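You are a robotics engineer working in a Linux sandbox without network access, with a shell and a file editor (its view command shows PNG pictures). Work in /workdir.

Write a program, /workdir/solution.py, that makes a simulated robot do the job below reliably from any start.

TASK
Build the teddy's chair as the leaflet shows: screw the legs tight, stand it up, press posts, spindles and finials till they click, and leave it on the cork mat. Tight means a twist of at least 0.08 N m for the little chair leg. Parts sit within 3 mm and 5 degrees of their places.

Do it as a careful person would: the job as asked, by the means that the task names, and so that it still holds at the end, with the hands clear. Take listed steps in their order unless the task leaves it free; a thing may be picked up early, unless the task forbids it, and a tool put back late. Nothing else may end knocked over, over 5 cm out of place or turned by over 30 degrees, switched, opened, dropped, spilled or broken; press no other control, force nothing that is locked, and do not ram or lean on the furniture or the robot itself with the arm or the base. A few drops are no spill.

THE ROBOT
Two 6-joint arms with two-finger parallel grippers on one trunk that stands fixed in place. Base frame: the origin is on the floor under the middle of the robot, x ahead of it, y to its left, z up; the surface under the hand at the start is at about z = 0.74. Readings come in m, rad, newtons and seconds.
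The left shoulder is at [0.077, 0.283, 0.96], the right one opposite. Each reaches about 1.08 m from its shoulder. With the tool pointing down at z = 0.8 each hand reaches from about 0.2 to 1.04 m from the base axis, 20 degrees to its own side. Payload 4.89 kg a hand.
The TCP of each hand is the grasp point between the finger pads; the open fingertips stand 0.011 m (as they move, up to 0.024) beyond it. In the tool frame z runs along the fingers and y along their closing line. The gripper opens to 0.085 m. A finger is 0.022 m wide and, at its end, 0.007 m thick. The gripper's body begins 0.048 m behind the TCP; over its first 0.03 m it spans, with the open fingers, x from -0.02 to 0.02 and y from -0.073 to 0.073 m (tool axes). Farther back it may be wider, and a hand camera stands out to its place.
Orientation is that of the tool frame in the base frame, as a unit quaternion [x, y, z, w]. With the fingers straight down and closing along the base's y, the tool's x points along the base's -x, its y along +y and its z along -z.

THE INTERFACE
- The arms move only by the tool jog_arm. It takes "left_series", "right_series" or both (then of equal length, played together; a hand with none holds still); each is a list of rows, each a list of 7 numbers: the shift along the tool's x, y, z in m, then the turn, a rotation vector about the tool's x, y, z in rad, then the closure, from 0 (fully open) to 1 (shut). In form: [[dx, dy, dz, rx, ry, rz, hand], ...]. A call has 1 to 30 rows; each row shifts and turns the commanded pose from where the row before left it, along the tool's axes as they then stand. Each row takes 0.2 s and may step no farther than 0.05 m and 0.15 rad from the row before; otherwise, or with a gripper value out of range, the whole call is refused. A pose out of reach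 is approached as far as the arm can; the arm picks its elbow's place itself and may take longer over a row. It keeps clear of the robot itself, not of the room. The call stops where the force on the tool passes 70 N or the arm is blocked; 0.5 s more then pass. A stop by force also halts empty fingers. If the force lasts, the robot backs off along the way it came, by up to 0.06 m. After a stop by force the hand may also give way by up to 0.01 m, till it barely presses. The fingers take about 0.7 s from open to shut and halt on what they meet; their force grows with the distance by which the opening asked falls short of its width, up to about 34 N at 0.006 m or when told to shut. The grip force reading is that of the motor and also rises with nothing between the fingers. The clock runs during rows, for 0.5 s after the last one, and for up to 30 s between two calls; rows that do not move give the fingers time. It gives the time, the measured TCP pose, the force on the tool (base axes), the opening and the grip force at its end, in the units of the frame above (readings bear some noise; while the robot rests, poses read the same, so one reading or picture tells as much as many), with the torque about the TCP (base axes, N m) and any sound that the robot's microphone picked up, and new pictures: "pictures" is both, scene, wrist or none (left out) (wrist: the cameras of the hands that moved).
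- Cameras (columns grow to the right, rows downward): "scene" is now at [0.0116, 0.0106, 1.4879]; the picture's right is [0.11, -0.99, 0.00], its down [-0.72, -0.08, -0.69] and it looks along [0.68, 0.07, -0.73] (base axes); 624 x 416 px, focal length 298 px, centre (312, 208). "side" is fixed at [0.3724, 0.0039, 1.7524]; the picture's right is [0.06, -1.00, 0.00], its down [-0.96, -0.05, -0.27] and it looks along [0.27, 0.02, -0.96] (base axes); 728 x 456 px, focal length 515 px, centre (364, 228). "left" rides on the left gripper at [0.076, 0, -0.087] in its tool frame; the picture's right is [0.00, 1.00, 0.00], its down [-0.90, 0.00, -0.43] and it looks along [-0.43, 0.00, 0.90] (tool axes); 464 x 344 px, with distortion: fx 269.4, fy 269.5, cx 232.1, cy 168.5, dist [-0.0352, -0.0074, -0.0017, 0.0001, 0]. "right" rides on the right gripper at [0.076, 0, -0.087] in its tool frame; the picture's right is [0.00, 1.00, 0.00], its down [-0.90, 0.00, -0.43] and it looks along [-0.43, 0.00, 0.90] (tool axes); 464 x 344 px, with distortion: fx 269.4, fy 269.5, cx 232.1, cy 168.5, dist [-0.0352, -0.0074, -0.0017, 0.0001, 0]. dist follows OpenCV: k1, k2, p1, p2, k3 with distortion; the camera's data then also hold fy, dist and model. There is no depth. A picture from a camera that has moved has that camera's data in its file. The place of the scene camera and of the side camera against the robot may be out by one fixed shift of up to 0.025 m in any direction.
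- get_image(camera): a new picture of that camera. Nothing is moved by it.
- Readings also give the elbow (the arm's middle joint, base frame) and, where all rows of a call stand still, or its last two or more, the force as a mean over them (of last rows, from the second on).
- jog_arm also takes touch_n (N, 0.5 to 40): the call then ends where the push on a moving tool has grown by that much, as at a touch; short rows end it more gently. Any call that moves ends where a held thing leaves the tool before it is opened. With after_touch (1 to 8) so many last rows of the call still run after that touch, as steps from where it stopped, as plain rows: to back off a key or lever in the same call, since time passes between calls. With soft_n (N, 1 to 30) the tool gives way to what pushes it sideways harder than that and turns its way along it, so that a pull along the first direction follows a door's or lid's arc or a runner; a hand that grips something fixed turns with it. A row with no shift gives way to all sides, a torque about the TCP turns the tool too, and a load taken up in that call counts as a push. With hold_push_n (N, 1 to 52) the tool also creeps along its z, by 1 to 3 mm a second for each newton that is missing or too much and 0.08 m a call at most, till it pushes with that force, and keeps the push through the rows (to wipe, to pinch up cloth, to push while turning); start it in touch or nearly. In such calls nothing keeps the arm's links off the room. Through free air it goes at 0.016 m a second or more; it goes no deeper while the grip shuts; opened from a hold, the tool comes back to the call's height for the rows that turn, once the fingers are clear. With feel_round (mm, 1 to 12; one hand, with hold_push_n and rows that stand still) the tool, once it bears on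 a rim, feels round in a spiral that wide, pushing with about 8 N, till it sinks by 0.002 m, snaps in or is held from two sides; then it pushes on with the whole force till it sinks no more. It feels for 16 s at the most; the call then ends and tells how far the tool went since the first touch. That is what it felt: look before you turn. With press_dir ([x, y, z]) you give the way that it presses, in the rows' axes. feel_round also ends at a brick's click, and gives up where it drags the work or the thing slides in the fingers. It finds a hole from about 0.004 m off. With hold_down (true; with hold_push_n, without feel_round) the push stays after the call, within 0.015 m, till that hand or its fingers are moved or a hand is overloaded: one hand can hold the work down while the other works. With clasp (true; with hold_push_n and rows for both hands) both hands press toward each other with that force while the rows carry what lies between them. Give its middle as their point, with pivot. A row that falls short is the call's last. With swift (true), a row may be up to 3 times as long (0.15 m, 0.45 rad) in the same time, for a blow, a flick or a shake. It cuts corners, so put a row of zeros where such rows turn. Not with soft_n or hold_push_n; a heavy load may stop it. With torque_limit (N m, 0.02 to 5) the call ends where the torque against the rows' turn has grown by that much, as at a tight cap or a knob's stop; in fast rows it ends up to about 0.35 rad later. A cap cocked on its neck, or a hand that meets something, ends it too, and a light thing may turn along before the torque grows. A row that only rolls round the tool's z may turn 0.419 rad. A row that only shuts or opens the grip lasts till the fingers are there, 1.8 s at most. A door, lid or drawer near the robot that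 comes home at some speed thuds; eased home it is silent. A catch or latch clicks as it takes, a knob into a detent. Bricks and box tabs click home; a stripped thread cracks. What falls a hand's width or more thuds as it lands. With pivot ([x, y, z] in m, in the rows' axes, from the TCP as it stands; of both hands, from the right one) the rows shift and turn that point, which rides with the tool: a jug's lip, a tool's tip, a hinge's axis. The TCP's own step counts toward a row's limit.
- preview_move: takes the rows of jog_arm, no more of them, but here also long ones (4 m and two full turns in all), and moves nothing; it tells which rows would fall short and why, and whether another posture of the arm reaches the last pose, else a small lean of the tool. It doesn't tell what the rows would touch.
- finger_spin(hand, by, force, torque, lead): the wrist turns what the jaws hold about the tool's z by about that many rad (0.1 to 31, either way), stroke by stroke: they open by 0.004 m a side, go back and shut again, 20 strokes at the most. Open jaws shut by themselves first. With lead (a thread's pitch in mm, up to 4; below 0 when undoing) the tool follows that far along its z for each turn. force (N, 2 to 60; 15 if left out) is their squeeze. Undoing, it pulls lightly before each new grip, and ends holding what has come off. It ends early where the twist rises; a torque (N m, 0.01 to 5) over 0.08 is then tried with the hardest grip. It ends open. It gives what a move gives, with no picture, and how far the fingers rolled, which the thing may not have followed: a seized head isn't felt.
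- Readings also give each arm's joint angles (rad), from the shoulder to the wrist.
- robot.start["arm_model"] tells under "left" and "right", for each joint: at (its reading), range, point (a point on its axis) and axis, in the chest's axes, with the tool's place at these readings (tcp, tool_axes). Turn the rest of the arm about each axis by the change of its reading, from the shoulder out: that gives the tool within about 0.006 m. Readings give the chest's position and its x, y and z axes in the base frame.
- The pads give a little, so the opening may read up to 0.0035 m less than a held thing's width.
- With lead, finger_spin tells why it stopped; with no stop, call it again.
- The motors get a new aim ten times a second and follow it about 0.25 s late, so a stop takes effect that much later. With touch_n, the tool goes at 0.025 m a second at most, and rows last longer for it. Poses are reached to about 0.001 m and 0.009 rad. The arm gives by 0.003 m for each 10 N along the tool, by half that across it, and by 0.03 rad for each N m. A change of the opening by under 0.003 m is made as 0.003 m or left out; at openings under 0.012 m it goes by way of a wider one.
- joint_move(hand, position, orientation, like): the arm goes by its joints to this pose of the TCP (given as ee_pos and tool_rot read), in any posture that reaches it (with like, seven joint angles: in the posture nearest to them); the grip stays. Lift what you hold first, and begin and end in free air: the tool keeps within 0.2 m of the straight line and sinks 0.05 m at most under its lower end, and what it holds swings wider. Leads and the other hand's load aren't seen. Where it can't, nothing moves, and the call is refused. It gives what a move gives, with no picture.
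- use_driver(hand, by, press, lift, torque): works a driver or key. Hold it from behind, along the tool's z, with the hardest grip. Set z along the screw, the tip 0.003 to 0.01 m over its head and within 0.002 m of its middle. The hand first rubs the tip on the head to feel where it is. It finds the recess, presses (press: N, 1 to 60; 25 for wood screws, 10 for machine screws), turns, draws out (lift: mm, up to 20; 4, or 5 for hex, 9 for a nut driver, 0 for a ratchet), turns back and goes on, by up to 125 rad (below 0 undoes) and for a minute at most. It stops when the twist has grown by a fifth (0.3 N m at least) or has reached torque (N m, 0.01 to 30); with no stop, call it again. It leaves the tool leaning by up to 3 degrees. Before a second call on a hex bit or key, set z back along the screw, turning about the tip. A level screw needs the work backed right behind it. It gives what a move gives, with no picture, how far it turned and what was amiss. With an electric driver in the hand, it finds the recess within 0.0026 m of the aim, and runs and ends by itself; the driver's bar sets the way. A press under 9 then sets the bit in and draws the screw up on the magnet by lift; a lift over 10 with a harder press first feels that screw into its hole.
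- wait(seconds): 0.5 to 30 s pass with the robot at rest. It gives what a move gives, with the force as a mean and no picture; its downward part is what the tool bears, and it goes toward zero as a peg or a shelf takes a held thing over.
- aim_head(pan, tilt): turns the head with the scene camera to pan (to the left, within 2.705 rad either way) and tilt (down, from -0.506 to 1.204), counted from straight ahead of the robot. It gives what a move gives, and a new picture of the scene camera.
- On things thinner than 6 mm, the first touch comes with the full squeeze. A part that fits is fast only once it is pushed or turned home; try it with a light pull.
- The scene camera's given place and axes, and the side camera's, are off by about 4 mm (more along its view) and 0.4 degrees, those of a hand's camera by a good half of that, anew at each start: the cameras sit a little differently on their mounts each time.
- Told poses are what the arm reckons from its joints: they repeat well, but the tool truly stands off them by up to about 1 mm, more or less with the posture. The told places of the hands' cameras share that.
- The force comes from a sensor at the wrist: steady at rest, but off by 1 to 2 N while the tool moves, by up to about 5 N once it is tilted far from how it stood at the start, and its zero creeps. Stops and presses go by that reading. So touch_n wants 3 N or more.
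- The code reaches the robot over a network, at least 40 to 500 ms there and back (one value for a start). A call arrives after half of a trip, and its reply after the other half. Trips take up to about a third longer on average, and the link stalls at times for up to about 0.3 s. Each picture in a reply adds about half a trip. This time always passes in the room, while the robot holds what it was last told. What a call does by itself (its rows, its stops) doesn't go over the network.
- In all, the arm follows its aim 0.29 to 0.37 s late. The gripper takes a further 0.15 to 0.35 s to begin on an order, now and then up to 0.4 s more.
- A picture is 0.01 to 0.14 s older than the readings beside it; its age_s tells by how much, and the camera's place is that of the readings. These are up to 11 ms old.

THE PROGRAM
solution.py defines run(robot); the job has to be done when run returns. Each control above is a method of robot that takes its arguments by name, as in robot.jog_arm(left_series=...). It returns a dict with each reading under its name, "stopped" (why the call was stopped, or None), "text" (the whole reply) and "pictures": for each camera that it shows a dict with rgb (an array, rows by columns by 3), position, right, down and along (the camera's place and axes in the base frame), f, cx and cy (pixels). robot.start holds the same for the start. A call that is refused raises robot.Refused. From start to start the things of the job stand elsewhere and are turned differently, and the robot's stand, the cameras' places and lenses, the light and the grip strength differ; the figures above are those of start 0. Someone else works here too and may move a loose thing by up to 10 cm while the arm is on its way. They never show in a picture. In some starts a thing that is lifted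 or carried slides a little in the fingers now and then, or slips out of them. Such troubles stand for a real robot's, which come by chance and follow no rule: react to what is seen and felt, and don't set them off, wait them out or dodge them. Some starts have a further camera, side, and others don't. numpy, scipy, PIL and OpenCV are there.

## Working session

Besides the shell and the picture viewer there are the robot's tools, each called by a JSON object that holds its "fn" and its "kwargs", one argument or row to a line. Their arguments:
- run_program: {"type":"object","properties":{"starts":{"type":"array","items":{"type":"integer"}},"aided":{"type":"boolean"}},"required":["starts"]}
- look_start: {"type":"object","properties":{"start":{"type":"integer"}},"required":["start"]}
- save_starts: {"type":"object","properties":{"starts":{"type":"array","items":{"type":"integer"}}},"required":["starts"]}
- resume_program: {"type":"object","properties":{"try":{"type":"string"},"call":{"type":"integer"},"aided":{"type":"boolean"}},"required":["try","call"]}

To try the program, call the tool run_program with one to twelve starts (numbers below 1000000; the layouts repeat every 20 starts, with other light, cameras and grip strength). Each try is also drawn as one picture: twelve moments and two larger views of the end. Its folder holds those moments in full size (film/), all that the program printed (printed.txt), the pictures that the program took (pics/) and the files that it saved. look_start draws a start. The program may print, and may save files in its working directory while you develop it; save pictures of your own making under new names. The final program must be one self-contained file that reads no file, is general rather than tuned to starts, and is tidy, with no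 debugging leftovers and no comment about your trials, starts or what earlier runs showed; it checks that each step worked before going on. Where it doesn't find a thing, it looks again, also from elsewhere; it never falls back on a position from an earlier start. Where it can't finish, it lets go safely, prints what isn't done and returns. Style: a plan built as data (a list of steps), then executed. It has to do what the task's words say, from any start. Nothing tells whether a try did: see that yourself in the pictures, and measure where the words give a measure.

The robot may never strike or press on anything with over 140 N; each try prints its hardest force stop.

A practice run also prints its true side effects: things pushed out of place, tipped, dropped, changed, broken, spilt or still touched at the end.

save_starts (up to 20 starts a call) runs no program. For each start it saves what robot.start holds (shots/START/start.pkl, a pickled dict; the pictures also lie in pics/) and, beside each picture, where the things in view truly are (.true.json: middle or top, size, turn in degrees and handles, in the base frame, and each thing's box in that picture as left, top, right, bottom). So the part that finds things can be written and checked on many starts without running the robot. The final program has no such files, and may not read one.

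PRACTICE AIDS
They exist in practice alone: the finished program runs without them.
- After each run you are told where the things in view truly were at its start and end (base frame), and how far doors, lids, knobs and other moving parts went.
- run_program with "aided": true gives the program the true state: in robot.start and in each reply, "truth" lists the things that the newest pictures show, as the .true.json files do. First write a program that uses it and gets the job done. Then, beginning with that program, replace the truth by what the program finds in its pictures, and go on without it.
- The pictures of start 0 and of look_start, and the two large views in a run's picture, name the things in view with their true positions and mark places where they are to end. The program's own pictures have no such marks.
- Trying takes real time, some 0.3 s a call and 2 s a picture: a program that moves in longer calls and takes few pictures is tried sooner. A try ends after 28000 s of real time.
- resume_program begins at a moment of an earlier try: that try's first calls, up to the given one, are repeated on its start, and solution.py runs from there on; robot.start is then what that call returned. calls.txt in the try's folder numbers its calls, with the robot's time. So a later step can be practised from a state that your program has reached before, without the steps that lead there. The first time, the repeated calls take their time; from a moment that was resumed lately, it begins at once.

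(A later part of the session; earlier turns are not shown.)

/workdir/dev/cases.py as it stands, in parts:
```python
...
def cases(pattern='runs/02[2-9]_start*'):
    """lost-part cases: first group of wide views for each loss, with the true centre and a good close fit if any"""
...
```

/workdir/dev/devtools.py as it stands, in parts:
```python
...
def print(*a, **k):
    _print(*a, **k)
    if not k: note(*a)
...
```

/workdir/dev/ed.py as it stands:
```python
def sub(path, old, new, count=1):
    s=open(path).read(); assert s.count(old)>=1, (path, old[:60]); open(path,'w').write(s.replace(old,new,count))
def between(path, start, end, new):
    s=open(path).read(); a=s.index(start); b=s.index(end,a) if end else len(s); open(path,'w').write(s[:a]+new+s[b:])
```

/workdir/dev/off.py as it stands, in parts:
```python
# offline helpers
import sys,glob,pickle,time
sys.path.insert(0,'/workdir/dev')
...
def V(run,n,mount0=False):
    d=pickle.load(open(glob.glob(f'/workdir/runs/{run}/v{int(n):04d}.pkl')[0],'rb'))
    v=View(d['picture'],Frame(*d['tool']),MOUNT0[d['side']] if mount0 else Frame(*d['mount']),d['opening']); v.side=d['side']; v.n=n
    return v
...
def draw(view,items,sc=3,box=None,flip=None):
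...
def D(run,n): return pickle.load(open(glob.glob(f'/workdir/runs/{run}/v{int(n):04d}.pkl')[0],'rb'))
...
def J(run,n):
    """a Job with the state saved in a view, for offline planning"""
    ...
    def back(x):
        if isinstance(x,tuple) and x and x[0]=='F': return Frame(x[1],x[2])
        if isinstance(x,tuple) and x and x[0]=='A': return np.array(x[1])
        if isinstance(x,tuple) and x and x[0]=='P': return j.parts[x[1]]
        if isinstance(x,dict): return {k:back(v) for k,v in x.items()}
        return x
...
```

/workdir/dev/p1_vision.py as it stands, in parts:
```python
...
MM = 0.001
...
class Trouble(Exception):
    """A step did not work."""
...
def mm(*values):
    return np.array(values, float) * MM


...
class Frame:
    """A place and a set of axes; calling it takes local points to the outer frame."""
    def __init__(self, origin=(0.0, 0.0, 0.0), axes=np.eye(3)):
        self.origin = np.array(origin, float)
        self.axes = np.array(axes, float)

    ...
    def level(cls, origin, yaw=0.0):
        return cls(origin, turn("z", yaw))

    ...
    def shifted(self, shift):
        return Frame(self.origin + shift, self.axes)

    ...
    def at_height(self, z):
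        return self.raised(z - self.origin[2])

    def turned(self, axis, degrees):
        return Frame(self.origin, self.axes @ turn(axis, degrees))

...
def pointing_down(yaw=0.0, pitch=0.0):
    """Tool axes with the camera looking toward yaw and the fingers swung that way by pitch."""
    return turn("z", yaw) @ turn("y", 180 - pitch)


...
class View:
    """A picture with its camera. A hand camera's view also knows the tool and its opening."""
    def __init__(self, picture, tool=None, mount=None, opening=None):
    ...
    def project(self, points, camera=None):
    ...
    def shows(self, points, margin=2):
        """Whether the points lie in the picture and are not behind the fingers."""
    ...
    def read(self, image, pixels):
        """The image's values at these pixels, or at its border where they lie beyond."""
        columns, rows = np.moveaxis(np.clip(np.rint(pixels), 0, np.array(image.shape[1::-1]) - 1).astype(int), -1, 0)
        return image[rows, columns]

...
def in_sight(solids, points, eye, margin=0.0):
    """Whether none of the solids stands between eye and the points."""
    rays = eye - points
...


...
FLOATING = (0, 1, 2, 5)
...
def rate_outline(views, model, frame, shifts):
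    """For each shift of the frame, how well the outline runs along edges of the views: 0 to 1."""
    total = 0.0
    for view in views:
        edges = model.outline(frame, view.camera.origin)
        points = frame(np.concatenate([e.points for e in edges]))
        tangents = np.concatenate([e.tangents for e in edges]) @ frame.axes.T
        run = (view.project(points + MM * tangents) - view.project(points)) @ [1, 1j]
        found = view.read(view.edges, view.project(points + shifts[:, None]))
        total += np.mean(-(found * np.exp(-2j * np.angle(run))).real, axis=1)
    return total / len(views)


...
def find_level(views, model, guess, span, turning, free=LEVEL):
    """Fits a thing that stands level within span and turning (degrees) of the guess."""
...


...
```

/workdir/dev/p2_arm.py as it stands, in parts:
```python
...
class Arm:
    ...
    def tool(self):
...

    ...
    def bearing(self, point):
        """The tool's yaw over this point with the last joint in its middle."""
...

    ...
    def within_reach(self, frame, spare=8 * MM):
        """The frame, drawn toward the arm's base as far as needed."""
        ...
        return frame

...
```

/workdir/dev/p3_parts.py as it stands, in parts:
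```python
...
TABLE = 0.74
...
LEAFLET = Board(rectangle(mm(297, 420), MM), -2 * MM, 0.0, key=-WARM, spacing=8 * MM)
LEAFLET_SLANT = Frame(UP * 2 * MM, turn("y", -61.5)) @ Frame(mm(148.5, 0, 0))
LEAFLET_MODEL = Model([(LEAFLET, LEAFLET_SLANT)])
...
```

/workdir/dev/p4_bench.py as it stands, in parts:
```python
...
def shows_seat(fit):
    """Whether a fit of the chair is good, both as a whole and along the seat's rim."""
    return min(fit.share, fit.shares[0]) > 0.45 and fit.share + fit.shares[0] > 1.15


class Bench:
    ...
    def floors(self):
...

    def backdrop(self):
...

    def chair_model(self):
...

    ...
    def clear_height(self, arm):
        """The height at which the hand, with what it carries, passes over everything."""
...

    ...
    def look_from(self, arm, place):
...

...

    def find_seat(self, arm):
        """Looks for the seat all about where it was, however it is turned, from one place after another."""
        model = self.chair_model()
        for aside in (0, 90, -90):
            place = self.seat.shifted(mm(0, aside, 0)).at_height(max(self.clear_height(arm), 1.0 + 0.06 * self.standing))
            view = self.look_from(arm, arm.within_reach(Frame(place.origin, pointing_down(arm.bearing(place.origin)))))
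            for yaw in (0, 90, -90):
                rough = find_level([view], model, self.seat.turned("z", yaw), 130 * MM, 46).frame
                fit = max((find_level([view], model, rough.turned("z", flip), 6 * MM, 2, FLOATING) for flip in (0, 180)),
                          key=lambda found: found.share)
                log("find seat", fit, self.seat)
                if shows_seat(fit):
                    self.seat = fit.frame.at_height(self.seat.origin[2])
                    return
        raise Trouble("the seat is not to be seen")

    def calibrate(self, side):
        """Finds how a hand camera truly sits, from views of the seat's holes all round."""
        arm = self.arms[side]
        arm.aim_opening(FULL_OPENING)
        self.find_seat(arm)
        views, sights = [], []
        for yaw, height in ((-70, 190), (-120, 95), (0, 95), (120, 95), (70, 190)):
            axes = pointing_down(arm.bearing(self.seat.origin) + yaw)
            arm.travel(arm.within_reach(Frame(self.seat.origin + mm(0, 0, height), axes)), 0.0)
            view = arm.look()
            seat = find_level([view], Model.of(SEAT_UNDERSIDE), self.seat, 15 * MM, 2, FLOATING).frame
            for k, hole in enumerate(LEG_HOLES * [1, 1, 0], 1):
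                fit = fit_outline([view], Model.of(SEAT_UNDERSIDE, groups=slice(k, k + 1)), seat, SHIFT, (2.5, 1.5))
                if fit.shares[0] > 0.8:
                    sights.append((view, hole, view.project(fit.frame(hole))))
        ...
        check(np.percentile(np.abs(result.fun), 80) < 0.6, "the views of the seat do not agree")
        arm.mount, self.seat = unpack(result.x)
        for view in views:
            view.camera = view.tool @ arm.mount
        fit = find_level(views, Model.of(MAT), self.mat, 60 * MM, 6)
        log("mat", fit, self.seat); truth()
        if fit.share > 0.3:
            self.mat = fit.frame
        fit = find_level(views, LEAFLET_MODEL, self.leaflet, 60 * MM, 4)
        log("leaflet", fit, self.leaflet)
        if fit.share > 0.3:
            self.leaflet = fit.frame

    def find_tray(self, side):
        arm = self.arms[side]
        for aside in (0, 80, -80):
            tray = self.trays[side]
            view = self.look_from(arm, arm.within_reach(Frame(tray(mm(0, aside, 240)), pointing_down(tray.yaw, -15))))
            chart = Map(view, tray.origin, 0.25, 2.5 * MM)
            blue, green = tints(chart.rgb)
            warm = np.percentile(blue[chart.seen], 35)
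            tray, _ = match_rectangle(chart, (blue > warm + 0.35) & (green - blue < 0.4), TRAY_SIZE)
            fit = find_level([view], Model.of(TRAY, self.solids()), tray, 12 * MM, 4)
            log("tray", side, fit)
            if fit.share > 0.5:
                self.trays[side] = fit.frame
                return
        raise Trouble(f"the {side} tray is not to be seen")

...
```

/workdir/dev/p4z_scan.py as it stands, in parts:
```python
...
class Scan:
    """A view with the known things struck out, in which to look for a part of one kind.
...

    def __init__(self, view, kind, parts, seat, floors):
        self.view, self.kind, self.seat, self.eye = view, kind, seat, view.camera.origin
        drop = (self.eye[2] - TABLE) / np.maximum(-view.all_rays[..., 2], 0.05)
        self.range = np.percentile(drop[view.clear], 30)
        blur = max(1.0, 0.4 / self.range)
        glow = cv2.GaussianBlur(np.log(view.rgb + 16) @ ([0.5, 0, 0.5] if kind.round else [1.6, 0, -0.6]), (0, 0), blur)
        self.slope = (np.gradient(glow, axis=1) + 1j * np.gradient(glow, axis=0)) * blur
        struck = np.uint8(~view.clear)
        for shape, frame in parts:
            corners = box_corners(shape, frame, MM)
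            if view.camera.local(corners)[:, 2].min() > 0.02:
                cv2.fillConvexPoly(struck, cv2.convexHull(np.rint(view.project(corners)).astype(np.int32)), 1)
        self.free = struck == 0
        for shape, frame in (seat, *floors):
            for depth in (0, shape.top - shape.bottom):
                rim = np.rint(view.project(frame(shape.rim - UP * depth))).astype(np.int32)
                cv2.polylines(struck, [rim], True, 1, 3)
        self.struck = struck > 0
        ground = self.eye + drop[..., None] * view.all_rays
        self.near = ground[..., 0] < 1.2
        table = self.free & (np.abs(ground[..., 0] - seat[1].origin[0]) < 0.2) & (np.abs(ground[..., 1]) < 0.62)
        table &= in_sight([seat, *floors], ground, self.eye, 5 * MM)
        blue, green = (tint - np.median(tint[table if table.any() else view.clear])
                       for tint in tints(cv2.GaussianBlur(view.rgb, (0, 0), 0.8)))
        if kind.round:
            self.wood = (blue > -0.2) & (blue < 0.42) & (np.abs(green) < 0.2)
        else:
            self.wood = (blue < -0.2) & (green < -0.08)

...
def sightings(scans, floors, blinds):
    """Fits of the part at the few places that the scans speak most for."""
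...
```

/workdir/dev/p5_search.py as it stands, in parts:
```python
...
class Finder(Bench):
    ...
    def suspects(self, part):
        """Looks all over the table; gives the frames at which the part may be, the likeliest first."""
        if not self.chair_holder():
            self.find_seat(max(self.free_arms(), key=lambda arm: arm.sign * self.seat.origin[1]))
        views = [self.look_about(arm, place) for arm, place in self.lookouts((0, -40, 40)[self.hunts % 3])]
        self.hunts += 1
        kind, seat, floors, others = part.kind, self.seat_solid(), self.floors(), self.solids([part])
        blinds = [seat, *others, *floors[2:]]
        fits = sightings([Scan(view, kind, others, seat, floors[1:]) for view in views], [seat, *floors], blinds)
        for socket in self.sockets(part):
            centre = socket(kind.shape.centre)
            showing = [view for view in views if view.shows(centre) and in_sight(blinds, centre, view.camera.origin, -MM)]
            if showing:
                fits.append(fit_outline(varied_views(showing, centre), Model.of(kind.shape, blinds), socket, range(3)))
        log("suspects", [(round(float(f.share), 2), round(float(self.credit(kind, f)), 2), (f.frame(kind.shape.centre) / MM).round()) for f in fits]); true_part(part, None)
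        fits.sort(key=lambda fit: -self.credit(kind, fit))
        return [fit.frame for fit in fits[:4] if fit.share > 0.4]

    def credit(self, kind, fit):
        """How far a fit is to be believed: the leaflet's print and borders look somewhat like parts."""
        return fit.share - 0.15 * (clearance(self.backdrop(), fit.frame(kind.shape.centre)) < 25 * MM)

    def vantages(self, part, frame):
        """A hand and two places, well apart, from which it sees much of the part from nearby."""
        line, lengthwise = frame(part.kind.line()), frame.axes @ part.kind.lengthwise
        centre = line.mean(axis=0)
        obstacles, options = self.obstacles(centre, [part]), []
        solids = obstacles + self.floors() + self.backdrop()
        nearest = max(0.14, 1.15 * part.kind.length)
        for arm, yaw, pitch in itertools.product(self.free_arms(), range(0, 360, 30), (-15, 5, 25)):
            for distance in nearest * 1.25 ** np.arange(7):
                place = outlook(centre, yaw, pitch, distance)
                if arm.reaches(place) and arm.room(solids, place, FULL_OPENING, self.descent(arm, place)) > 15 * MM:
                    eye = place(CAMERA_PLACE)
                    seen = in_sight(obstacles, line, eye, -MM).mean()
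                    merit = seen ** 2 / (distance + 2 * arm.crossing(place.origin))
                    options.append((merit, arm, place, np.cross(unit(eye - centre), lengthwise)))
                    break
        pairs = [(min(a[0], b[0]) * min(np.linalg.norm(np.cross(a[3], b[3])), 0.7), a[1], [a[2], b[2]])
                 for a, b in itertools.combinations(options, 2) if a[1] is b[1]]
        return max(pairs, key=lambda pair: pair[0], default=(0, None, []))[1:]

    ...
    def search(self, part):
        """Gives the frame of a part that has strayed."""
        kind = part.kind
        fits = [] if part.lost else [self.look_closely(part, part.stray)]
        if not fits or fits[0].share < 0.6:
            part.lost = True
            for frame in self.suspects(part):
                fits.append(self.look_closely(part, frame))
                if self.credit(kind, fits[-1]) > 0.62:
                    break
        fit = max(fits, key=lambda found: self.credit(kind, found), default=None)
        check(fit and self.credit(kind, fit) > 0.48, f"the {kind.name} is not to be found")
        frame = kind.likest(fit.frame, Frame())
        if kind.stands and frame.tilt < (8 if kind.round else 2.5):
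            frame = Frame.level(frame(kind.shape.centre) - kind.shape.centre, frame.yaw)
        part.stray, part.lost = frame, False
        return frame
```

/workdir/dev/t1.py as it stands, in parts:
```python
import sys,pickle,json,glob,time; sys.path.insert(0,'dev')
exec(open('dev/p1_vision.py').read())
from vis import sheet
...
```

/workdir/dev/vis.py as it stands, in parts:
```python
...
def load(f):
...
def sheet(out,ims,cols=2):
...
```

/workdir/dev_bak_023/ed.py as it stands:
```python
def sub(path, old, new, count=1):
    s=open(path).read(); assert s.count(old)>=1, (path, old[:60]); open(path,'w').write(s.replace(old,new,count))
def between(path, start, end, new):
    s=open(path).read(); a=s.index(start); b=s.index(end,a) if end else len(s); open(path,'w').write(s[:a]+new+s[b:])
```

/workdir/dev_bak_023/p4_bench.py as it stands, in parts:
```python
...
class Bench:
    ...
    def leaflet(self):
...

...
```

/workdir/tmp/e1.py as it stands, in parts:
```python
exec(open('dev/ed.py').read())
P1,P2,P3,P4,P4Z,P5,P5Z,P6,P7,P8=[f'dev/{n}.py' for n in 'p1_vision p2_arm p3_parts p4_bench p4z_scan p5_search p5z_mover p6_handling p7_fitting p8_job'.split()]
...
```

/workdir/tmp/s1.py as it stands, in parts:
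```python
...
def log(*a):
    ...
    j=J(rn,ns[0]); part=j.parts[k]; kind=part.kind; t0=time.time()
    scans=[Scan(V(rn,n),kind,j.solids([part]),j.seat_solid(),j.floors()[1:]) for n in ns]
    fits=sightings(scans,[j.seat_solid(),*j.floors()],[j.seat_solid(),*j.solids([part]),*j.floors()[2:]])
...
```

```bash
cd /workdir; cat > tmp/lf1.py <<'EOF'
exec(open('/workdir/dev/off.py').read())
import os,re
ims=[]
for run in sorted(glob.glob('/workdir/runs/023_start*'))+sorted(glob.glob('/workdir/runs/022_start*')):
    rn=run.split('/')[-1]
    sc=sorted(glob.glob(run+'/pics/00[1-9]_scene.png'))
    if not sc: continue
    view=View(load(sc[0]))
    ns=sorted(int(f[-8:-4]) for f in glob.glob(run+'/v*.pkl'))
    j=J(rn,ns[0])
    t0=time.time()
    behind = Frame(j.mat.origin + mm(250, 60, 0)).at_height(TABLE)
    f0=find_level([view], LEAFLET_MODEL, behind, 150 * MM, 24)
    t1=time.time()-t0
    j2=J(rn,ns[6])
    views=[V(rn,n) for n in ns[1:6]]
    for v in views: v.camera=v.tool@j2.right.mount
    f1=find_level(views, LEAFLET_MODEL, f0.frame, 60*MM, 4)
    j3=J(rn,ns[13])
    views=[V(rn,n) for n in ns[8:13]]
    for v in views: v.camera=v.tool@j3.left.mount
    f2=find_level(views, LEAFLET_MODEL, f1.frame if f1.share>.3 else f0.frame, 60*MM, 4)
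    T=[t for n in ns[:14] for t in D(rn,n)['truth'] if 'leaf' in t['name']]
    c=(f2.frame@LEAFLET_SLANT).origin
    print(rn,f'{t1:.1f}s',f0.frame,round(f0.share,2),'|',f1.frame,round(f1.share,2),'|',f2.frame,round(f2.share,2),'|',c.round(3), T[0].get('centre',T[0].get('top')) if T else None, T[0]['yaw'] if T else None,flush=True)
    ims.append(draw(view,[(LEAFLET_MODEL,f0.frame),(LEAFLET_MODEL,f2.frame,(255,0,255))],1)[:230,150:470])
sheet('tmp/a.png',ims,5)
EOF
python3 tmp/lf1.py
```

```text
023_start21 3.7s [ 900.8 -124.5  740. ] mm, yaw -8.90, tilt 0.00 0.49 | [ 910.2 -133.2  740. ] mm, yaw -7.88, tilt 0.00 0.31 | [ 911.4 -133.5  740. ] mm, yaw -8.16, tilt 0.00 0.34 | [ 0.98 -0.14  0.87] None None
023_start22 3.1s [923.3 -14.8 740. ] mm, yaw -15.37, tilt 0.00 0.47 | [921.8 -21.7 740. ] mm, yaw -15.96, tilt 0.00 0.28 | [920.5 -22.1 740. ] mm, yaw -15.75, tilt 0.00 0.32 | [ 0.99 -0.04  0.87] None None
023_start23 3.2s [897.8 185.4 740. ] mm, yaw -9.01, tilt 0.00 0.57 | [894.3 174.9 740. ] mm, yaw -9.84, tilt 0.00 0.28 | [894.2 173.4 740. ] mm, yaw -9.79, tilt 0.00 0.28 | [0.96 0.16 0.87] None None
023_start24 3.6s [1008.2   -1.6  740. ] mm, yaw -7.06, tilt 0.00 0.62 | [989.4 -13.6 740. ] mm, yaw -7.57, tilt 0.00 0.29 | [989.5 -16.5 740. ] mm, yaw -7.64, tilt 0.00 0.33 | [ 1.06 -0.03  0.87] None None
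023_start25 3.2s [958.7  40.  740. ] mm, yaw -6.12, tilt 0.00 0.54 | [949.   48.5 740. ] mm, yaw -6.36, tilt 0.00 0.39 | [949.   47.7 740. ] mm, yaw -6.71, tilt 0.00 0.43 | [1.02 0.04 0.87] None None
023_start26 3.2s [908.8  62.3 740. ] mm, yaw -16.34, tilt 0.00 0.64 | [904.2  52.2 740. ] mm, yaw -15.02, tilt 0.00 0.26 | [904.9  53.  740. ] mm, yaw -14.99, tilt 0.00 0.31 | [0.97 0.04 0.87] None None
023_start27 3.2s [1016.9   29.9  740. ] mm, yaw -8.17, tilt 0.00 0.68 | [1020.1   21.   740. ] mm, yaw -7.93, tilt 0.00 0.22 | [1020.9   20.6  740. ] mm, yaw -8.23, tilt 0.00 0.22 | [1.09 0.01 0.87] None None
023_start28 3.2s [978.6 -63.5 740. ] mm, yaw 5.87, tilt 0.00 0.56 | [965.1 -76.4 740. ] mm, yaw 5.85, tilt 0.00 0.34 | [964.3 -77.3 740. ] mm, yaw 6.03, tilt 0.00 0.33 | [ 1.03 -0.07  0.87] None None
023_start29 3.2s [940.9  53.3 740. ] mm, yaw -4.73, tilt 0.00 0.77 | [958.2  43.1 740. ] mm, yaw -4.16, tilt 0.00 0.21 | [955.6  21.7 740. ] mm, yaw -3.99, tilt 0.00 0.22 | [1.03 0.02 0.87] None None
023_start30 3.3s [985.3  26.2 740. ] mm, yaw -1.41, tilt 0.00 0.64 | [1011.6   22.5  740. ] mm, yaw -1.54, tilt 0.00 0.22 | [1012.3   23.   740. ] mm, yaw -1.73, tilt 0.00 0.23 | [1.08 0.02 0.87] None None
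023_start31 3.3s [890.   70.9 740. ] mm, yaw 11.38, tilt 0.00 0.62 | [892.9  67.  740. ] mm, yaw 12.09, tilt 0.00 0.21 | [893.2  67.8 740. ] mm, yaw 11.75, tilt 0.00 0.29 | [0.96 0.08 0.87] None None
023_start32 3.2s [929.4  74.9 740. ] mm, yaw 1.72, tilt 0.00 0.59 | [920.8  67.8 740. ] mm, yaw 1.71, tilt 0.00 0.16 | [920.5  67.3 740. ] mm, yaw 1.34, tilt 0.00 0.17 | [0.99 0.07 0.87] None None
022_start0 3.9s [926.1 105.9 740. ] mm, yaw 0.16, tilt 0.00 0.57 | [924.2 108.6 740. ] mm, yaw 0.69, tilt 0.00 0.38 | [924.1 109.  740. ] mm, yaw 0.56, tilt 0.00 0.38 | [0.99 0.11 0.87] None None
022_start1 4.9s [ 908.7 -125.6  740. ] mm, yaw -7.89, tilt 0.00 0.6 | [ 909.9 -134.5  740. ] mm, yaw -8.48, tilt 0.00 0.33 | [ 910.6 -133.9  740. ] mm, yaw -8.26, tilt 0.00 0.3 | [ 0.98 -0.14  0.87] None None
022_start11 3.1s [907.5  76.9 740. ] mm, yaw 12.24, tilt 0.00 0.48 | [892.5  67.8 740. ] mm, yaw 11.56, tilt 0.00 0.26 | [894.6  66.8 740. ] mm, yaw 11.81, tilt 0.00 0.25 | [0.96 0.08 0.87] None None
022_start14 3.2s [929.7 -22.4 740. ] mm, yaw 12.65, tilt 0.00 0.65 | [918.3 -25.1 740. ] mm, yaw 13.51, tilt 0.00 0.16 | [917.9 -25.6 740. ] mm, yaw 13.30, tilt 0.00 0.13 | [ 0.99 -0.01  0.87] None None
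022_start15 3.4s [943.5  -0.6 740. ] mm, yaw -7.89, tilt 0.00 0.57 | [939.9   2.9 740. ] mm, yaw -7.77, tilt 0.00 0.11 | [940.2  -0.1 740. ] mm, yaw -8.26, tilt 0.00 0.17 | [ 1.01 -0.01  0.87] None None
022_start16 3.1s [906.1 -27.2 740. ] mm, yaw -15.23, tilt 0.00 0.49 | [908.5 -23.7 740. ] mm, yaw -15.10, tilt 0.00 0.28 | [910.1 -23.  740. ] mm, yaw -15.17, tilt 0.00 0.32 | [ 0.98 -0.04  0.87] None None
022_start17 3.3s [920.2 -76.  740. ] mm, yaw 2.52, tilt 0.00 0.74 | [932.6 -73.4 740. ] mm, yaw 2.50, tilt 0.00 0.18 | [932.  -75.3 740. ] mm, yaw 1.98, tilt 0.00 0.14 | [ 1.   -0.07  0.87] None None
022_start18 3.2s [964.1 -86.9 740. ] mm, yaw 9.27, tilt 0.00 0.76 | [975.4 -90.6 740. ] mm, yaw 8.01, tilt 0.00 0.33 | [976.2 -91.3 740. ] mm, yaw 8.30, tilt 0.00 0.34 | [ 1.05 -0.08  0.87] None None
022_start6 3.6s [911.5  58.7 740. ] mm, yaw -15.55, tilt 0.00 0.45 | [904.4  51.8 740. ] mm, yaw -15.14, tilt 0.00 0.32 | [905.8  52.3 740. ] mm, yaw -15.11, tilt 0.00 0.35 | [0.97 0.03 0.87] None None
022_start7 3.3s [1044.1   19.   740. ] mm, yaw -7.70, tilt 0.00 0.54 | [1018.9   20.8  740. ] mm, yaw -7.58, tilt 0.00 0.22 | [1019.6   20.2  740. ] mm, yaw -8.15, tilt 0.00 0.27 | [1.09 0.01 0.87] None None
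022_start8 3.3s [953.2 -79.  740. ] mm, yaw 5.51, tilt 0.00 0.61 | [964.6 -74.6 740. ] mm, yaw 5.73, tilt 0.00 0.32 | [964.1 -76.6 740. ] mm, yaw 5.75, tilt 0.00 0.34 | [ 1.03 -0.07  0.87] None None
022_start9 3.2s [971.1  39.2 740. ] mm, yaw -3.09, tilt 0.00 0.59 | [957.7  40.5 740. ] mm, yaw -4.55, tilt 0.00 0.19 | [958.9  42.9 740. ] mm, yaw -4.61, tilt 0.00 0.22 | [1.03 0.04 0.87] None None
```

```bash
cd /workdir; cat > tmp/lf2.py <<'EOF'
exec(open('/workdir/dev/off.py').read())
ims=[]
for rn,fr in (('023_start29',Frame.level(mm(958.9,42.9,740),-4.6)),('023_start27',Frame.level(mm(1020.9,20.6,740),-8.2)),('023_start32',Frame.level(mm(920.5,67.3,740),1.34))):
    run='/workdir/runs/'+rn
    ns=sorted(int(f[-8:-4]) for f in glob.glob(run+'/v*.pkl'))
    j2=J(rn,ns[6])
    views=[V(rn,n) for n in ns[0:6]]
    for v in views: v.camera=v.tool@j2.right.mount
    ims+=[draw(v,[(LEAFLET_MODEL,fr)],0.7) for v in views]
sheet('tmp/a.png',ims,6)
EOF
python3 tmp/lf2.py
```

```text
(no output)
```

View /workdir/tmp/a.png

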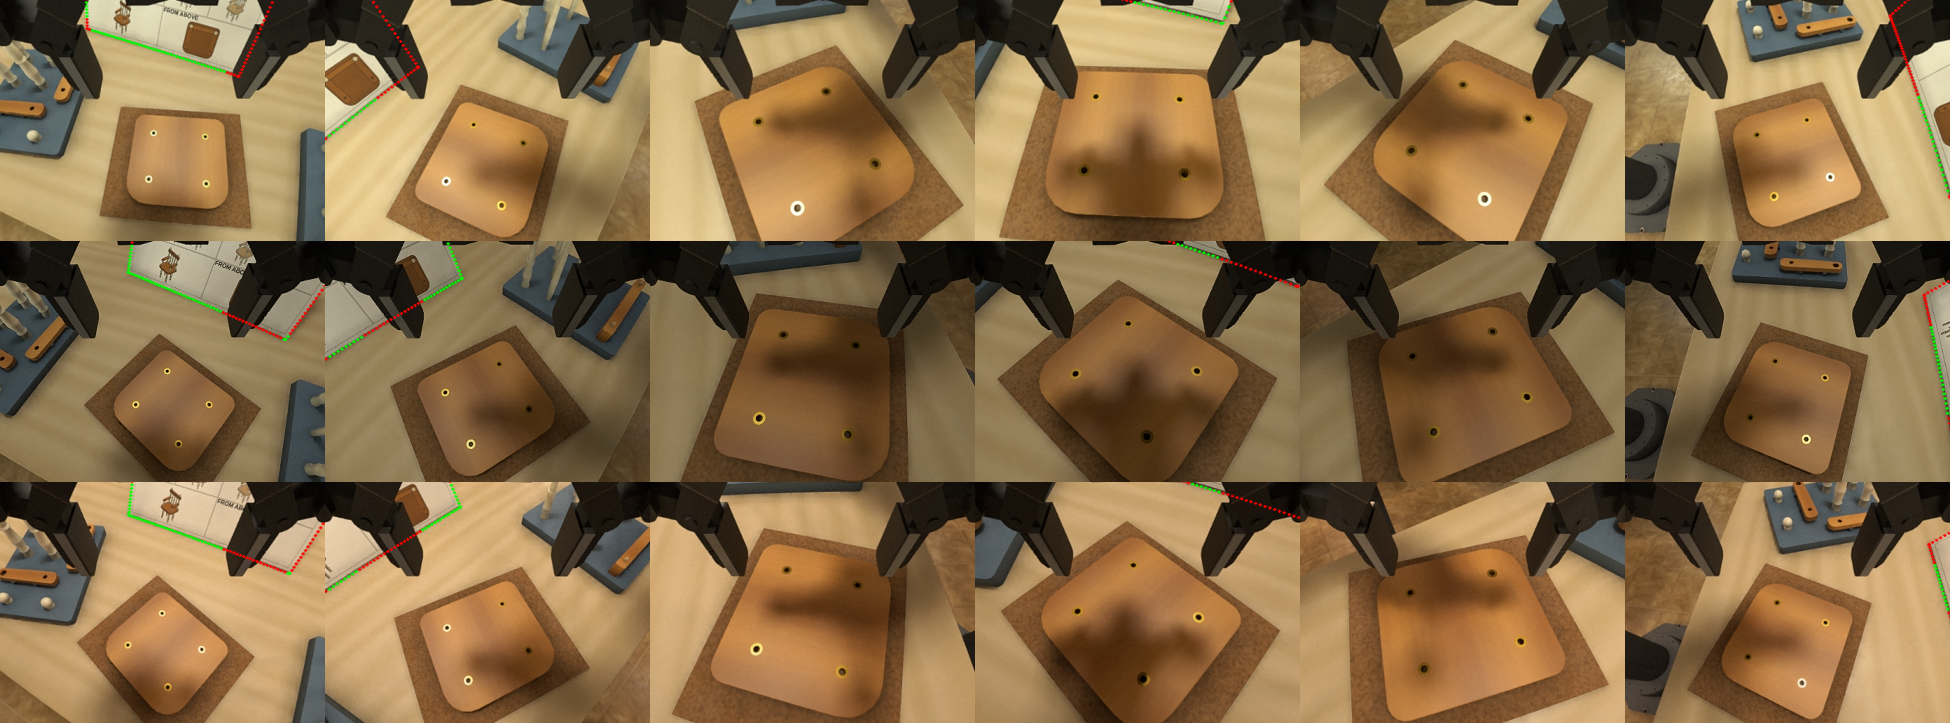

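```bash
cd /workdir; cat > tmp/e2.py <<'EOF'
exec(open('dev/ed.py').read())
B='dev/p4_bench.py'
sub(B,"fit.share + fit.shares[0] > 1.15","fit.share + fit.shares[0] > 1.05")
between(B,"    def find_seat(self, arm):","    def calibrate(self, side):",'''    def find_seat(self, arm):
        """Looks for the seat all about where it was, from one place after another; gives the view."""
        model = self.chair_model()
        for aside in (0, 90, -90):
            place = self.seat.shifted(mm(0, aside, 0)).at_height(max(self.clear_height(arm), 1.0 + 0.06 * self.standing))
            view = self.look_from(arm, arm.within_reach(Frame(place.origin, pointing_down(arm.bearing(place.origin)))))
            guesses = [find_level([view], model, self.seat.turned("z", yaw), 130 * MM, 46).frame for yaw in (0, 90)]
            fits = [find_level([view], model, guess.turned("z", flip), 6 * MM, 2, FLOATING)
                    for guess in guesses for flip in (0, 180)]
            fit = max(fits, key=lambda found: found.share + found.shares[0] / 2)
            log("find seat", [(round(f.share, 2), round(f.shares[0], 2)) for f in fits], fit.frame, self.seat)
            if shows_seat(fit):
                self.seat = fit.frame.at_height(self.seat.origin[2])
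                return view
        raise Trouble("the seat is not to be seen")

''')
sub(B,'''        self.find_seat(arm)
        views, sights = [], []
''','''        views, sights = [self.find_seat(arm)], []
''')
between(B,"        fit = find_level(views, LEAFLET_MODEL","\n    def find_tray",'''        self.leaflet = find_level(views, LEAFLET_MODEL, self.leaflet, 45 * MM, 4).frame
        log("leaflet", self.leaflet)
''')
S='dev/p4z_scan.py'
sub(S,"def __init__(self, view, kind, parts, seat, floors):","def __init__(self, view, kind, parts, seat, floors, backdrop):")
between(S,"        struck = np.uint8(~view.clear)","        for shape, frame in (seat, *floors):",'''        ground = self.eye + drop[..., None] * view.all_rays
        self.free = view.clear & in_sight(parts, ground, self.eye, MM) & in_sight(backdrop, ground, self.eye, 8 * MM)
        struck = np.uint8(~self.free)
''')
sub(S,'''        ground = self.eye + drop[..., None] * view.all_rays
        self.near''','''        self.near''')
F='dev/p5_search.py'
sub(F,'''        fits = sightings([Scan(view, kind, others, seat, floors[1:]) for view in views], [seat, *floors], blinds)
''','''        scans = [Scan(view, kind, others, seat, floors[1:], self.backdrop()) for view in views]
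        fits = sightings(scans, [seat, *floors], blinds)
''')
sub(F,"round(float(self.credit(kind, f)), 2), ","")
sub(F,"-self.credit(kind, fit))","-fit.share)")
between(F,"    def credit(self, kind, fit):","    def vantages(","")
sub(F,"self.credit(kind, fits[-1]) > 0.62","fits[-1].share > 0.62")
sub(F,"key=lambda found: self.credit(kind, found)","key=lambda found: found.share")
sub(F,"self.credit(kind, fit) > 0.48","fit.share > 0.48")
V='dev/p1_vision.py'
sub(V,"total += np.mean(-(found * np.exp(-2j * np.angle(run))).real, axis=1)","total -= np.sum((found * np.exp(-2j * np.angle(run))).real, axis=1) / max(len(run), 1)")
sub('dev/off.py',"    return j\n","""    if j.leaflet is None and os.path.exists('/workdir/tmp/leaflets.pkl'):
        x=pickle.load(open('/workdir/tmp/leaflets.pkl','rb')).get(run)
        if x: j.leaflet=Frame(*x)
    return j
""")
sub('dev/off.py',"import sys,","import os,sys,")
EOF
python3 tmp/e2.py
cat > tmp/lf1.py <<'EOF'
exec(open('/workdir/dev/off.py').read())
out={}
for run in sorted(glob.glob('/workdir/runs/023_start*'))+sorted(glob.glob('/workdir/runs/022_start*')):
    rn=run.split('/')[-1]
    sc=sorted(glob.glob(run+'/pics/00[1-9]_scene.png'))
    if not sc: continue
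    view=View(load(sc[0]))
    ns=sorted(int(f[-8:-4]) for f in glob.glob(run+'/v*.pkl'))
    j=J(rn,ns[0])
    behind = Frame(j.mat.origin + mm(250, 60, 0)).at_height(TABLE)
    f0=find_level([view], LEAFLET_MODEL, behind, 150 * MM, 24)
    j2=J(rn,ns[6])
    views=[V(rn,n) for n in ns[0:6]]
    for v in views: v.camera=v.tool@j2.right.mount
    f1=find_level(views, LEAFLET_MODEL, f0.frame, 45*MM, 4)
    j3=J(rn,ns[13])
    views=[V(rn,n) for n in ns[7:13]]
    for v in views: v.camera=v.tool@j3.left.mount
    f2=find_level(views, LEAFLET_MODEL, f1.frame, 45*MM, 4)
    out[rn]=(f2.frame.origin,f2.frame.axes)
    print(rn,f1.frame,round(f1.share,2),'|',f2.frame,round(f2.share,2),flush=True)
pickle.dump(out,open('/workdir/tmp/leaflets.pkl','wb'))
EOF
python3 tmp/lf1.py | sed 's/, tilt 0.00//g'
sed -i 's/j.floors()\[1:\]) for n in ns/j.floors()[1:],j.backdrop()) for n in ns/' tmp/s1.py
(python3 tmp/s1.py $(seq 0 2 31) > tmp/s1a.txt 2>&1 &) ; python3 tmp/s1.py $(seq 1 2 31) > tmp/s1b.txt 2>&1; sleep 20; sort -n tmp/s1a.txt tmp/s1b.txt | sed 's/array(//g; s/  */ /g' | cut -c1-230
```

```text
023_start21 [ 910.2 -133.6  740. ] mm, yaw -7.95 0.42 | [ 911.5 -133.6  740. ] mm, yaw -8.16 0.46
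023_start22 [921.9 -21.8 740. ] mm, yaw -15.99 0.37 | [920.4 -22.2 740. ] mm, yaw -15.74 0.38
023_start23 [894.7 175.  740. ] mm, yaw -9.97 0.4 | [894.2 173.4 740. ] mm, yaw -9.84 0.34
023_start24 [989.6 -13.9 740. ] mm, yaw -7.65 0.38 | [989.9 -16.5 740. ] mm, yaw -7.73 0.44
023_start25 [949.   48.1 740. ] mm, yaw -6.47 0.54 | [949.1  47.9 740. ] mm, yaw -6.70 0.5
023_start26 [904.8  52.6 740. ] mm, yaw -15.25 0.35 | [905.   52.9 740. ] mm, yaw -15.02 0.38
023_start27 [1020.    20.7  740. ] mm, yaw -7.93 0.32 | [1020.6   18.8  740. ] mm, yaw -8.38 0.31
023_start28 [965.2 -76.6 740. ] mm, yaw 5.83 0.43 | [964.3 -76.9 740. ] mm, yaw 5.99 0.45
023_start29 [958.6  43.1 740. ] mm, yaw -4.19 0.31 | [957.2  45.2 740. ] mm, yaw -3.94 0.31
023_start30 [1011.7   22.9  740. ] mm, yaw -1.78 0.32 | [1012.4   23.1  740. ] mm, yaw -1.68 0.33
023_start31 [893.2  68.5 740. ] mm, yaw 11.27 0.32 | [893.2  69.1 740. ] mm, yaw 11.65 0.39
023_start32 [920.8  68.1 740. ] mm, yaw 1.64 0.26 | [920.6  67.2 740. ] mm, yaw 1.49 0.28
022_start0 [924.1 109.  740. ] mm, yaw 0.53 0.48 | [924.1 110.4 740. ] mm, yaw 0.60 0.47
022_start1 [ 910.  -135.2  740. ] mm, yaw -8.46 0.43 | [ 910.7 -133.9  740. ] mm, yaw -8.20 0.43
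022_start11 [893.   65.4 740. ] mm, yaw 11.58 0.35 | [894.6  67.3 740. ] mm, yaw 11.78 0.35
022_start14 [918.5 -25.2 740. ] mm, yaw 13.42 0.26 | [918.7 -24.5 740. ] mm, yaw 13.40 0.27
022_start15 [940.1   3.3 740. ] mm, yaw -7.83 0.21 | [940.3   0.7 740. ] mm, yaw -8.24 0.26
022_start16 [908.5 -23.8 740. ] mm, yaw -15.19 0.37 | [910.1 -23.2 740. ] mm, yaw -15.22 0.41
022_start17 [932.9 -74.4 740. ] mm, yaw 2.28 0.28 | [932.6 -75.2 740. ] mm, yaw 2.20 0.27
022_start18 [975.4 -90.6 740. ] mm, yaw 7.99 0.41 | [976.3 -90.8 740. ] mm, yaw 8.26 0.48
022_start6 [904.8  51.9 740. ] mm, yaw -15.27 0.42 | [906.   52.3 740. ] mm, yaw -15.23 0.43
022_start7 [1019.1   20.4  740. ] mm, yaw -7.61 0.31 | [1019.7   19.8  740. ] mm, yaw -8.10 0.37
022_start8 [964.7 -75.2 740. ] mm, yaw 5.78 0.42 | [964.1 -76.2 740. ] mm, yaw 5.80 0.46
022_start9 [958.  48. 740.] mm, yaw -4.38 0.29 | [958.7  41.7 740. ] mm, yaw -4.51 0.29
0 leg 19s [(0.05, 2, 0.54, [-15., -54., 31.]))]
1 short post 25s [(1.49, 7, 0.86, [ 0., -0., 0.])), (0.61, 4, 0.66, [ 2., -0., -7.])), (0.13, 1, 0.43, [427., 468., -25.]))]
2 armrest 22s [(1.65, 7, 0.9, [ 0., -1., -3.]))]
3 armrest 19s [(1.25, 3, 0.83, [-0., -0., 2.]))]
4 leg 24s [(3.29, 8, 0.94, [ 0., 1., -1.])), (1.71, 7, 0.95, [ 0., 1., -1.])), (0.18, 1, 0.45, [-177., -356., 4.])), (0.18, 2, 0.55, [ 484., -448., 9.]))]
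5 leg 23s [(3.81, 9, 0.93, [ 1., 1., -1.])), (0.42, 4, 0.89, [ -91., -141., 68.])), (0.09, 2, 0.38, [ 258., -434., 27.])), (0.07, 1, 0.44, [-341., -320., 7.]))]
6 leg 19s [(0.14, 2, 0.49, [318., -96., -63.])), (0.13, 1, 0.59, [-353., -615., -68.]))]
7 leg 23s [(3.61, 8, 0.83, [ 0., -0., -0.])), (0.23, 2, 0.42, [527., 282., -27.])), (0.12, 1, 0.56, [-167., -200., -7.]))]
8 back post 23s [(1.53, 7, 0.84, [ 0., -0., -1.])), (0.09, 1, 0.58, [-37., 36., 14.])), (0.08, 1, 0.55, [ 351., 348., -116.]))]
9 short post 25s [(2.29, 6, 0.82, [ 0., -1., 1.])), (0.33, 2, 0.59, [387., 468., -18.])), (0.18, 1, 0.69, [-219., -418., -11.]))]
10 leg 20s [(2.7, 8, 0.67, [-1., 1., 2.])), (1.01, 8, 0.66, [-1., 8., 5.])), (0.63, 4, 0.61, [-1., 7., 10.])), (0.26, 2, 0.57, [379., 32., -25.]))]
11 leg 21s [(3.07, 8, 0.73, [ 0., 0., -1.])), (1.0, 6, 0.61, [11., -4., -0.])), (0.65, 4, 0.55, [-31., 10., -1.])), (0.23, 2, 0.52, [353., 69., 19.]))]
12 leg 23s [(2.81, 8, 0.68, [ 0., -1., 2.])), (1.17, 7, 0.85, [178., 34., 21.])), (0.52, 6, 0.47, [ -0., -47., -12.])), (0.21, 1, 0.76, [ 537., -400., -15.]))]
13 leg 22s [(1.14, 7, 0.84, [-0., 0., 2.])), (0.19, 1, 0.69, [ 364., -448., -43.])), (0.06, 1, 0.51, [-370., -42., -15.]))]
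15 short post 26s [(0.21, 1, 0.63, [476., 78., -44.])), (0.2, 1, 0.56, [448., 485., -37.])), (0.17, 1, 0.83, [-215., -318., -42.])), (0.14, 2, 0.76, [-2., 2., 1.]))]
16 armrest 24s [(0.37, 5, 0.93, [-2., -0., -0.]))]
17 spindle 29s [(2.8, 6, 0.87, [ 2., -2., -4.])), (0.97, 6, 0.75, [-2., 2., 1.])), (0.51, 3, 0.48, [-11., -11., 29.])), (0.45, 3, 0.49, [-1., -6., 5.]))]
18 back post 26s [(0.09, 1, 0.62, [ 27., -18., 3.]))]
19 leg 25s [(4.44, 8, 0.93, [ 1., 1., -1.])), (0.39, 2, 0.66, [ 401., -169., -36.])), (0.08, 1, 0.54, [-284., 167., -27.]))]
21 armrest 26s [(2.2, 5, 0.75, [-0., -0., 0.])), (1.68, 6, 0.75, [ -5., -29., -7.]))]
22 spindle 31s [(2.27, 7, 0.78, [ 2., -1., -2.])), (0.87, 6, 0.59, [-28., 9., 2.])), (0.14, 1, 0.59, [489., -86., -8.])), (0.06, 1, 0.67, [-113., 966., -2.]))]
24 back post 29s [(2.97, 7, 0.78, [-44., 11., -1.])), (0.83, 4, 0.65, [-43., 17., 9.])), (0.69, 4, 0.53, [-2., 7., -0.]))]
26 short post 30s [(2.5, 6, 0.88, [ 30., -74., -1.])), (0.35, 2, 0.6, [ 22., -52., 30.])), (0.07, 1, 0.49, [ 235., -537., -19.])), (0.05, 1, 0.69, [-245., 416., -6.]))]
27 spindle 27s [(0.49, 4, 0.88, [ 0., -1., -0.])), (0.2, 3, 0.47, [ 429., -108., -177.])), (0.12, 1, 0.69, [-423., 352., -191.])), (0.08, 1, 0.52, [ 504., 238., -188.]))]
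28 back post 28s [(1.7, 6, 0.69, [-1., -1., 1.])), (0.21, 1, 0.66, [-54., 36., 62.])), (0.21, 2, 0.62, [-60., 8., 54.])), (0.17, 1, 0.53, [ 168., -252., -2.]))]
29 top rail 24s [(0.97, 4, 0.99, [ 48., -166., -22.])), (0.45, 2, 0.93, [ 50., -152., -6.]))]
31 top rail 26s [(2.22, 5, 0.98, [-4., -0., -6.])), (0.24, 3, 0.79, [ 38., 162., -40.])), (0.08, 1, 0.53, [ 52., 328., 128.]))]
```

```bash
cd /workdir; cat > tmp/e3.py <<'EOF'
exec(open('dev/ed.py').read())
S='dev/p4z_scan.py'
sub(S,'''        self.free = view.clear & in_sight(parts, ground, self.eye, MM) & in_sight(backdrop, ground, self.eye, 8 * MM)
''','''        above_foot = [(shape, frame @ Frame(mm(50, 0, 0))) for shape, frame in backdrop]
        self.free = view.clear & in_sight(parts, ground, self.eye, MM) & in_sight(above_foot, ground, self.eye, 8 * MM)
''')
sub(S,"for shape, frame in (seat, *floors):","for shape, frame in (seat, *floors, *backdrop):")
EOF
python3 tmp/e3.py
(python3 tmp/s1.py 0 6 15 27 > tmp/s1a.txt 2>&1 &) ; python3 tmp/s1.py 1 18 28 9 > tmp/s1b.txt 2>&1; sleep 10; sort -n tmp/s1a.txt tmp/s1b.txt | sed 's/array(//g; s/  */ /g' | cut -c1-230
```

```text
0 leg 27s [(2.34, 7, 0.83, [ 0., 0., -0.])), (1.19, 7, 0.57, [16., -1., -3.])), (1.18, 6, 0.48, [15., 18., -3.])), (0.7, 6, 0.59, [-5., 1., 13.]))]
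1 short post 33s [(2.32, 6, 0.71, [252., 185., -20.])), (1.49, 7, 0.86, [ 0., -0., 0.])), (1.25, 5, 0.63, [254., 179., -23.])), (1.18, 6, 0.58, [253., 202., -23.]))]
6 leg 26s [(0.37, 6, 0.64, [ 177., -215., -59.])), (0.24, 3, 0.53, [ 208., -463., -60.])), (0.21, 3, 0.51, [ 213., -423., -71.])), (0.14, 2, 0.49, [318., -96., -63.]))]
9 short post 30s [(2.29, 6, 0.82, [ 0., -1., 1.])), (0.44, 4, 0.63, [270., 130., -9.])), (0.33, 4, 0.62, [258., 136., 0.])), (0.33, 2, 0.59, [387., 468., -18.]))]
15 short post 31s [(0.85, 5, 0.77, [299., 166., -45.])), (0.21, 1, 0.63, [476., 78., -44.])), (0.2, 1, 0.56, [448., 485., -37.])), (0.14, 2, 0.76, [-2., 2., 1.]))]
18 back post 29s [(0.67, 4, 0.57, [179., 333., -76.])), (0.62, 3, 0.54, [187., 269., -74.])), (0.32, 3, 0.55, [169., 316., -63.])), (0.09, 1, 0.62, [ 27., -18., 3.]))]
27 spindle 32s [(2.28, 8, 0.82, [ 254., -51., -180.])), (2.23, 8, 0.74, [ 265., -7., -180.])), (2.2, 8, 0.64, [ 261., -47., -187.])), (1.13, 6, 0.54, [ 251., -27., -170.]))]
28 back post 30s [(1.94, 6, 0.68, [-2., -4., 3.])), (1.57, 6, 0.65, [-3., -2., 5.])), (1.32, 7, 0.58, [ 8., -56., -5.])), (1.23, 5, 0.59, [-12., 2., 11.]))]
```

```bash
cd /workdir; cat > tmp/lf3.py <<'EOF'
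exec(open('/workdir/dev/off.py').read())
C=pickle.load(open('/workdir/tmp/cases.pkl','rb'))
ims=[]
for i in (0,27):
    rn,k,ns,t=C[i]; j=J(rn,ns[0])
    foot=j.leaflet.origin
    vs=[V(rn,n) for n in ns]
    vs=[v for v in vs if v.shows(foot,30)][:3]
    for v in vs:
        im=draw(v,[],3,flip=False); P=(j.leaflet@LEAFLET_SLANT)(LEAFLET.rim[::6])
        for q in v.project(P): cv2.circle(im,(int(q[0]*3+1),int(q[1]*3+1)),1,(0,0,255),-1)
        c=(v.project(foot)*3).astype(int); x0=np.clip(c[0]-300,0,im.shape[1]-600); y0=np.clip(c[1]-200,0,im.shape[0]-400)
        ims.append(np.ascontiguousarray(im[y0:y0+400,x0:x0+600][::-1,::-1]))
sheet('tmp/a.png',ims,3)
EOF
python3 tmp/lf3.py
```

```text
(no output)
```

View /workdir/tmp/a.png

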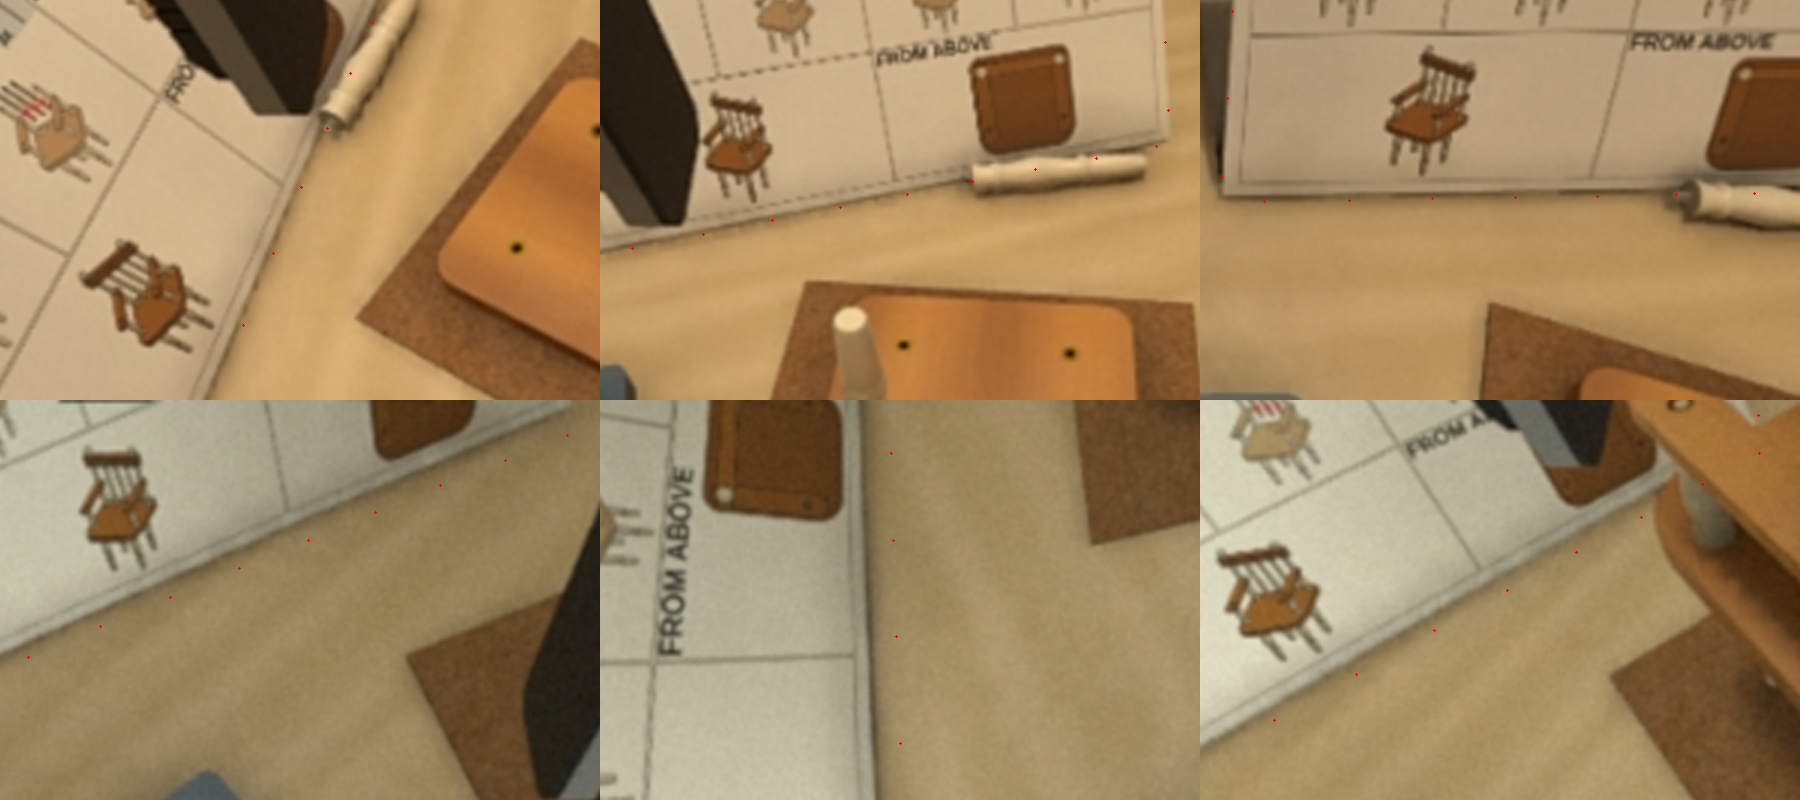

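```bash
cd /workdir; cat > tmp/lf4.py <<'EOF'
exec(open('/workdir/dev/off.py').read())
ims=[]
rn='023_start26'
ns=sorted(int(f[-8:-4]) for f in glob.glob('/workdir/runs/'+rn+'/v*.pkl'))
j=J(rn,ns[14])
for n in ns[:2]+ns[7:9]+[518,520,522,524]:
    try: v=V(rn,n)
    except IndexError: continue
    v.camera=v.tool@j.arms[v.side].mount
    im=draw(v,[],1.3,flip=False); P=(j.leaflet@LEAFLET_SLANT)(LEAFLET.rim[::2])
    for q in v.project(P): cv2.circle(im,(int(q[0]*1.3+.1),int(q[1]*1.3+.1)),1,(0,0,255),-1)
    ims.append(np.ascontiguousarray(im[::-1,::-1]))
sheet('tmp/a.png',ims,3)
EOF
python3 tmp/lf4.py; ls runs/023_start26/ | grep v05 | tr '\n' ' '; grep -i -A12 "side effect" runs/023_start26/printed.txt | head
```

```text
v0500.pkl v0515.pkl v0518.pkl v0520.pkl v0522.pkl v0524.pkl v0526.pkl v0528.pkl v0531.pkl v0533.pkl v0535.pkl v0537.pkl v0539.pkl v0541.pkl v0544.pkl v0546.pkl v0548.pkl v0550.pkl v0552.pkl v0554.pkl v0556.pkl v0558.pkl v0569.pkl v0571.pkl v0582.pkl v0584.pkl v0597.pkl v0599.pkl 
```

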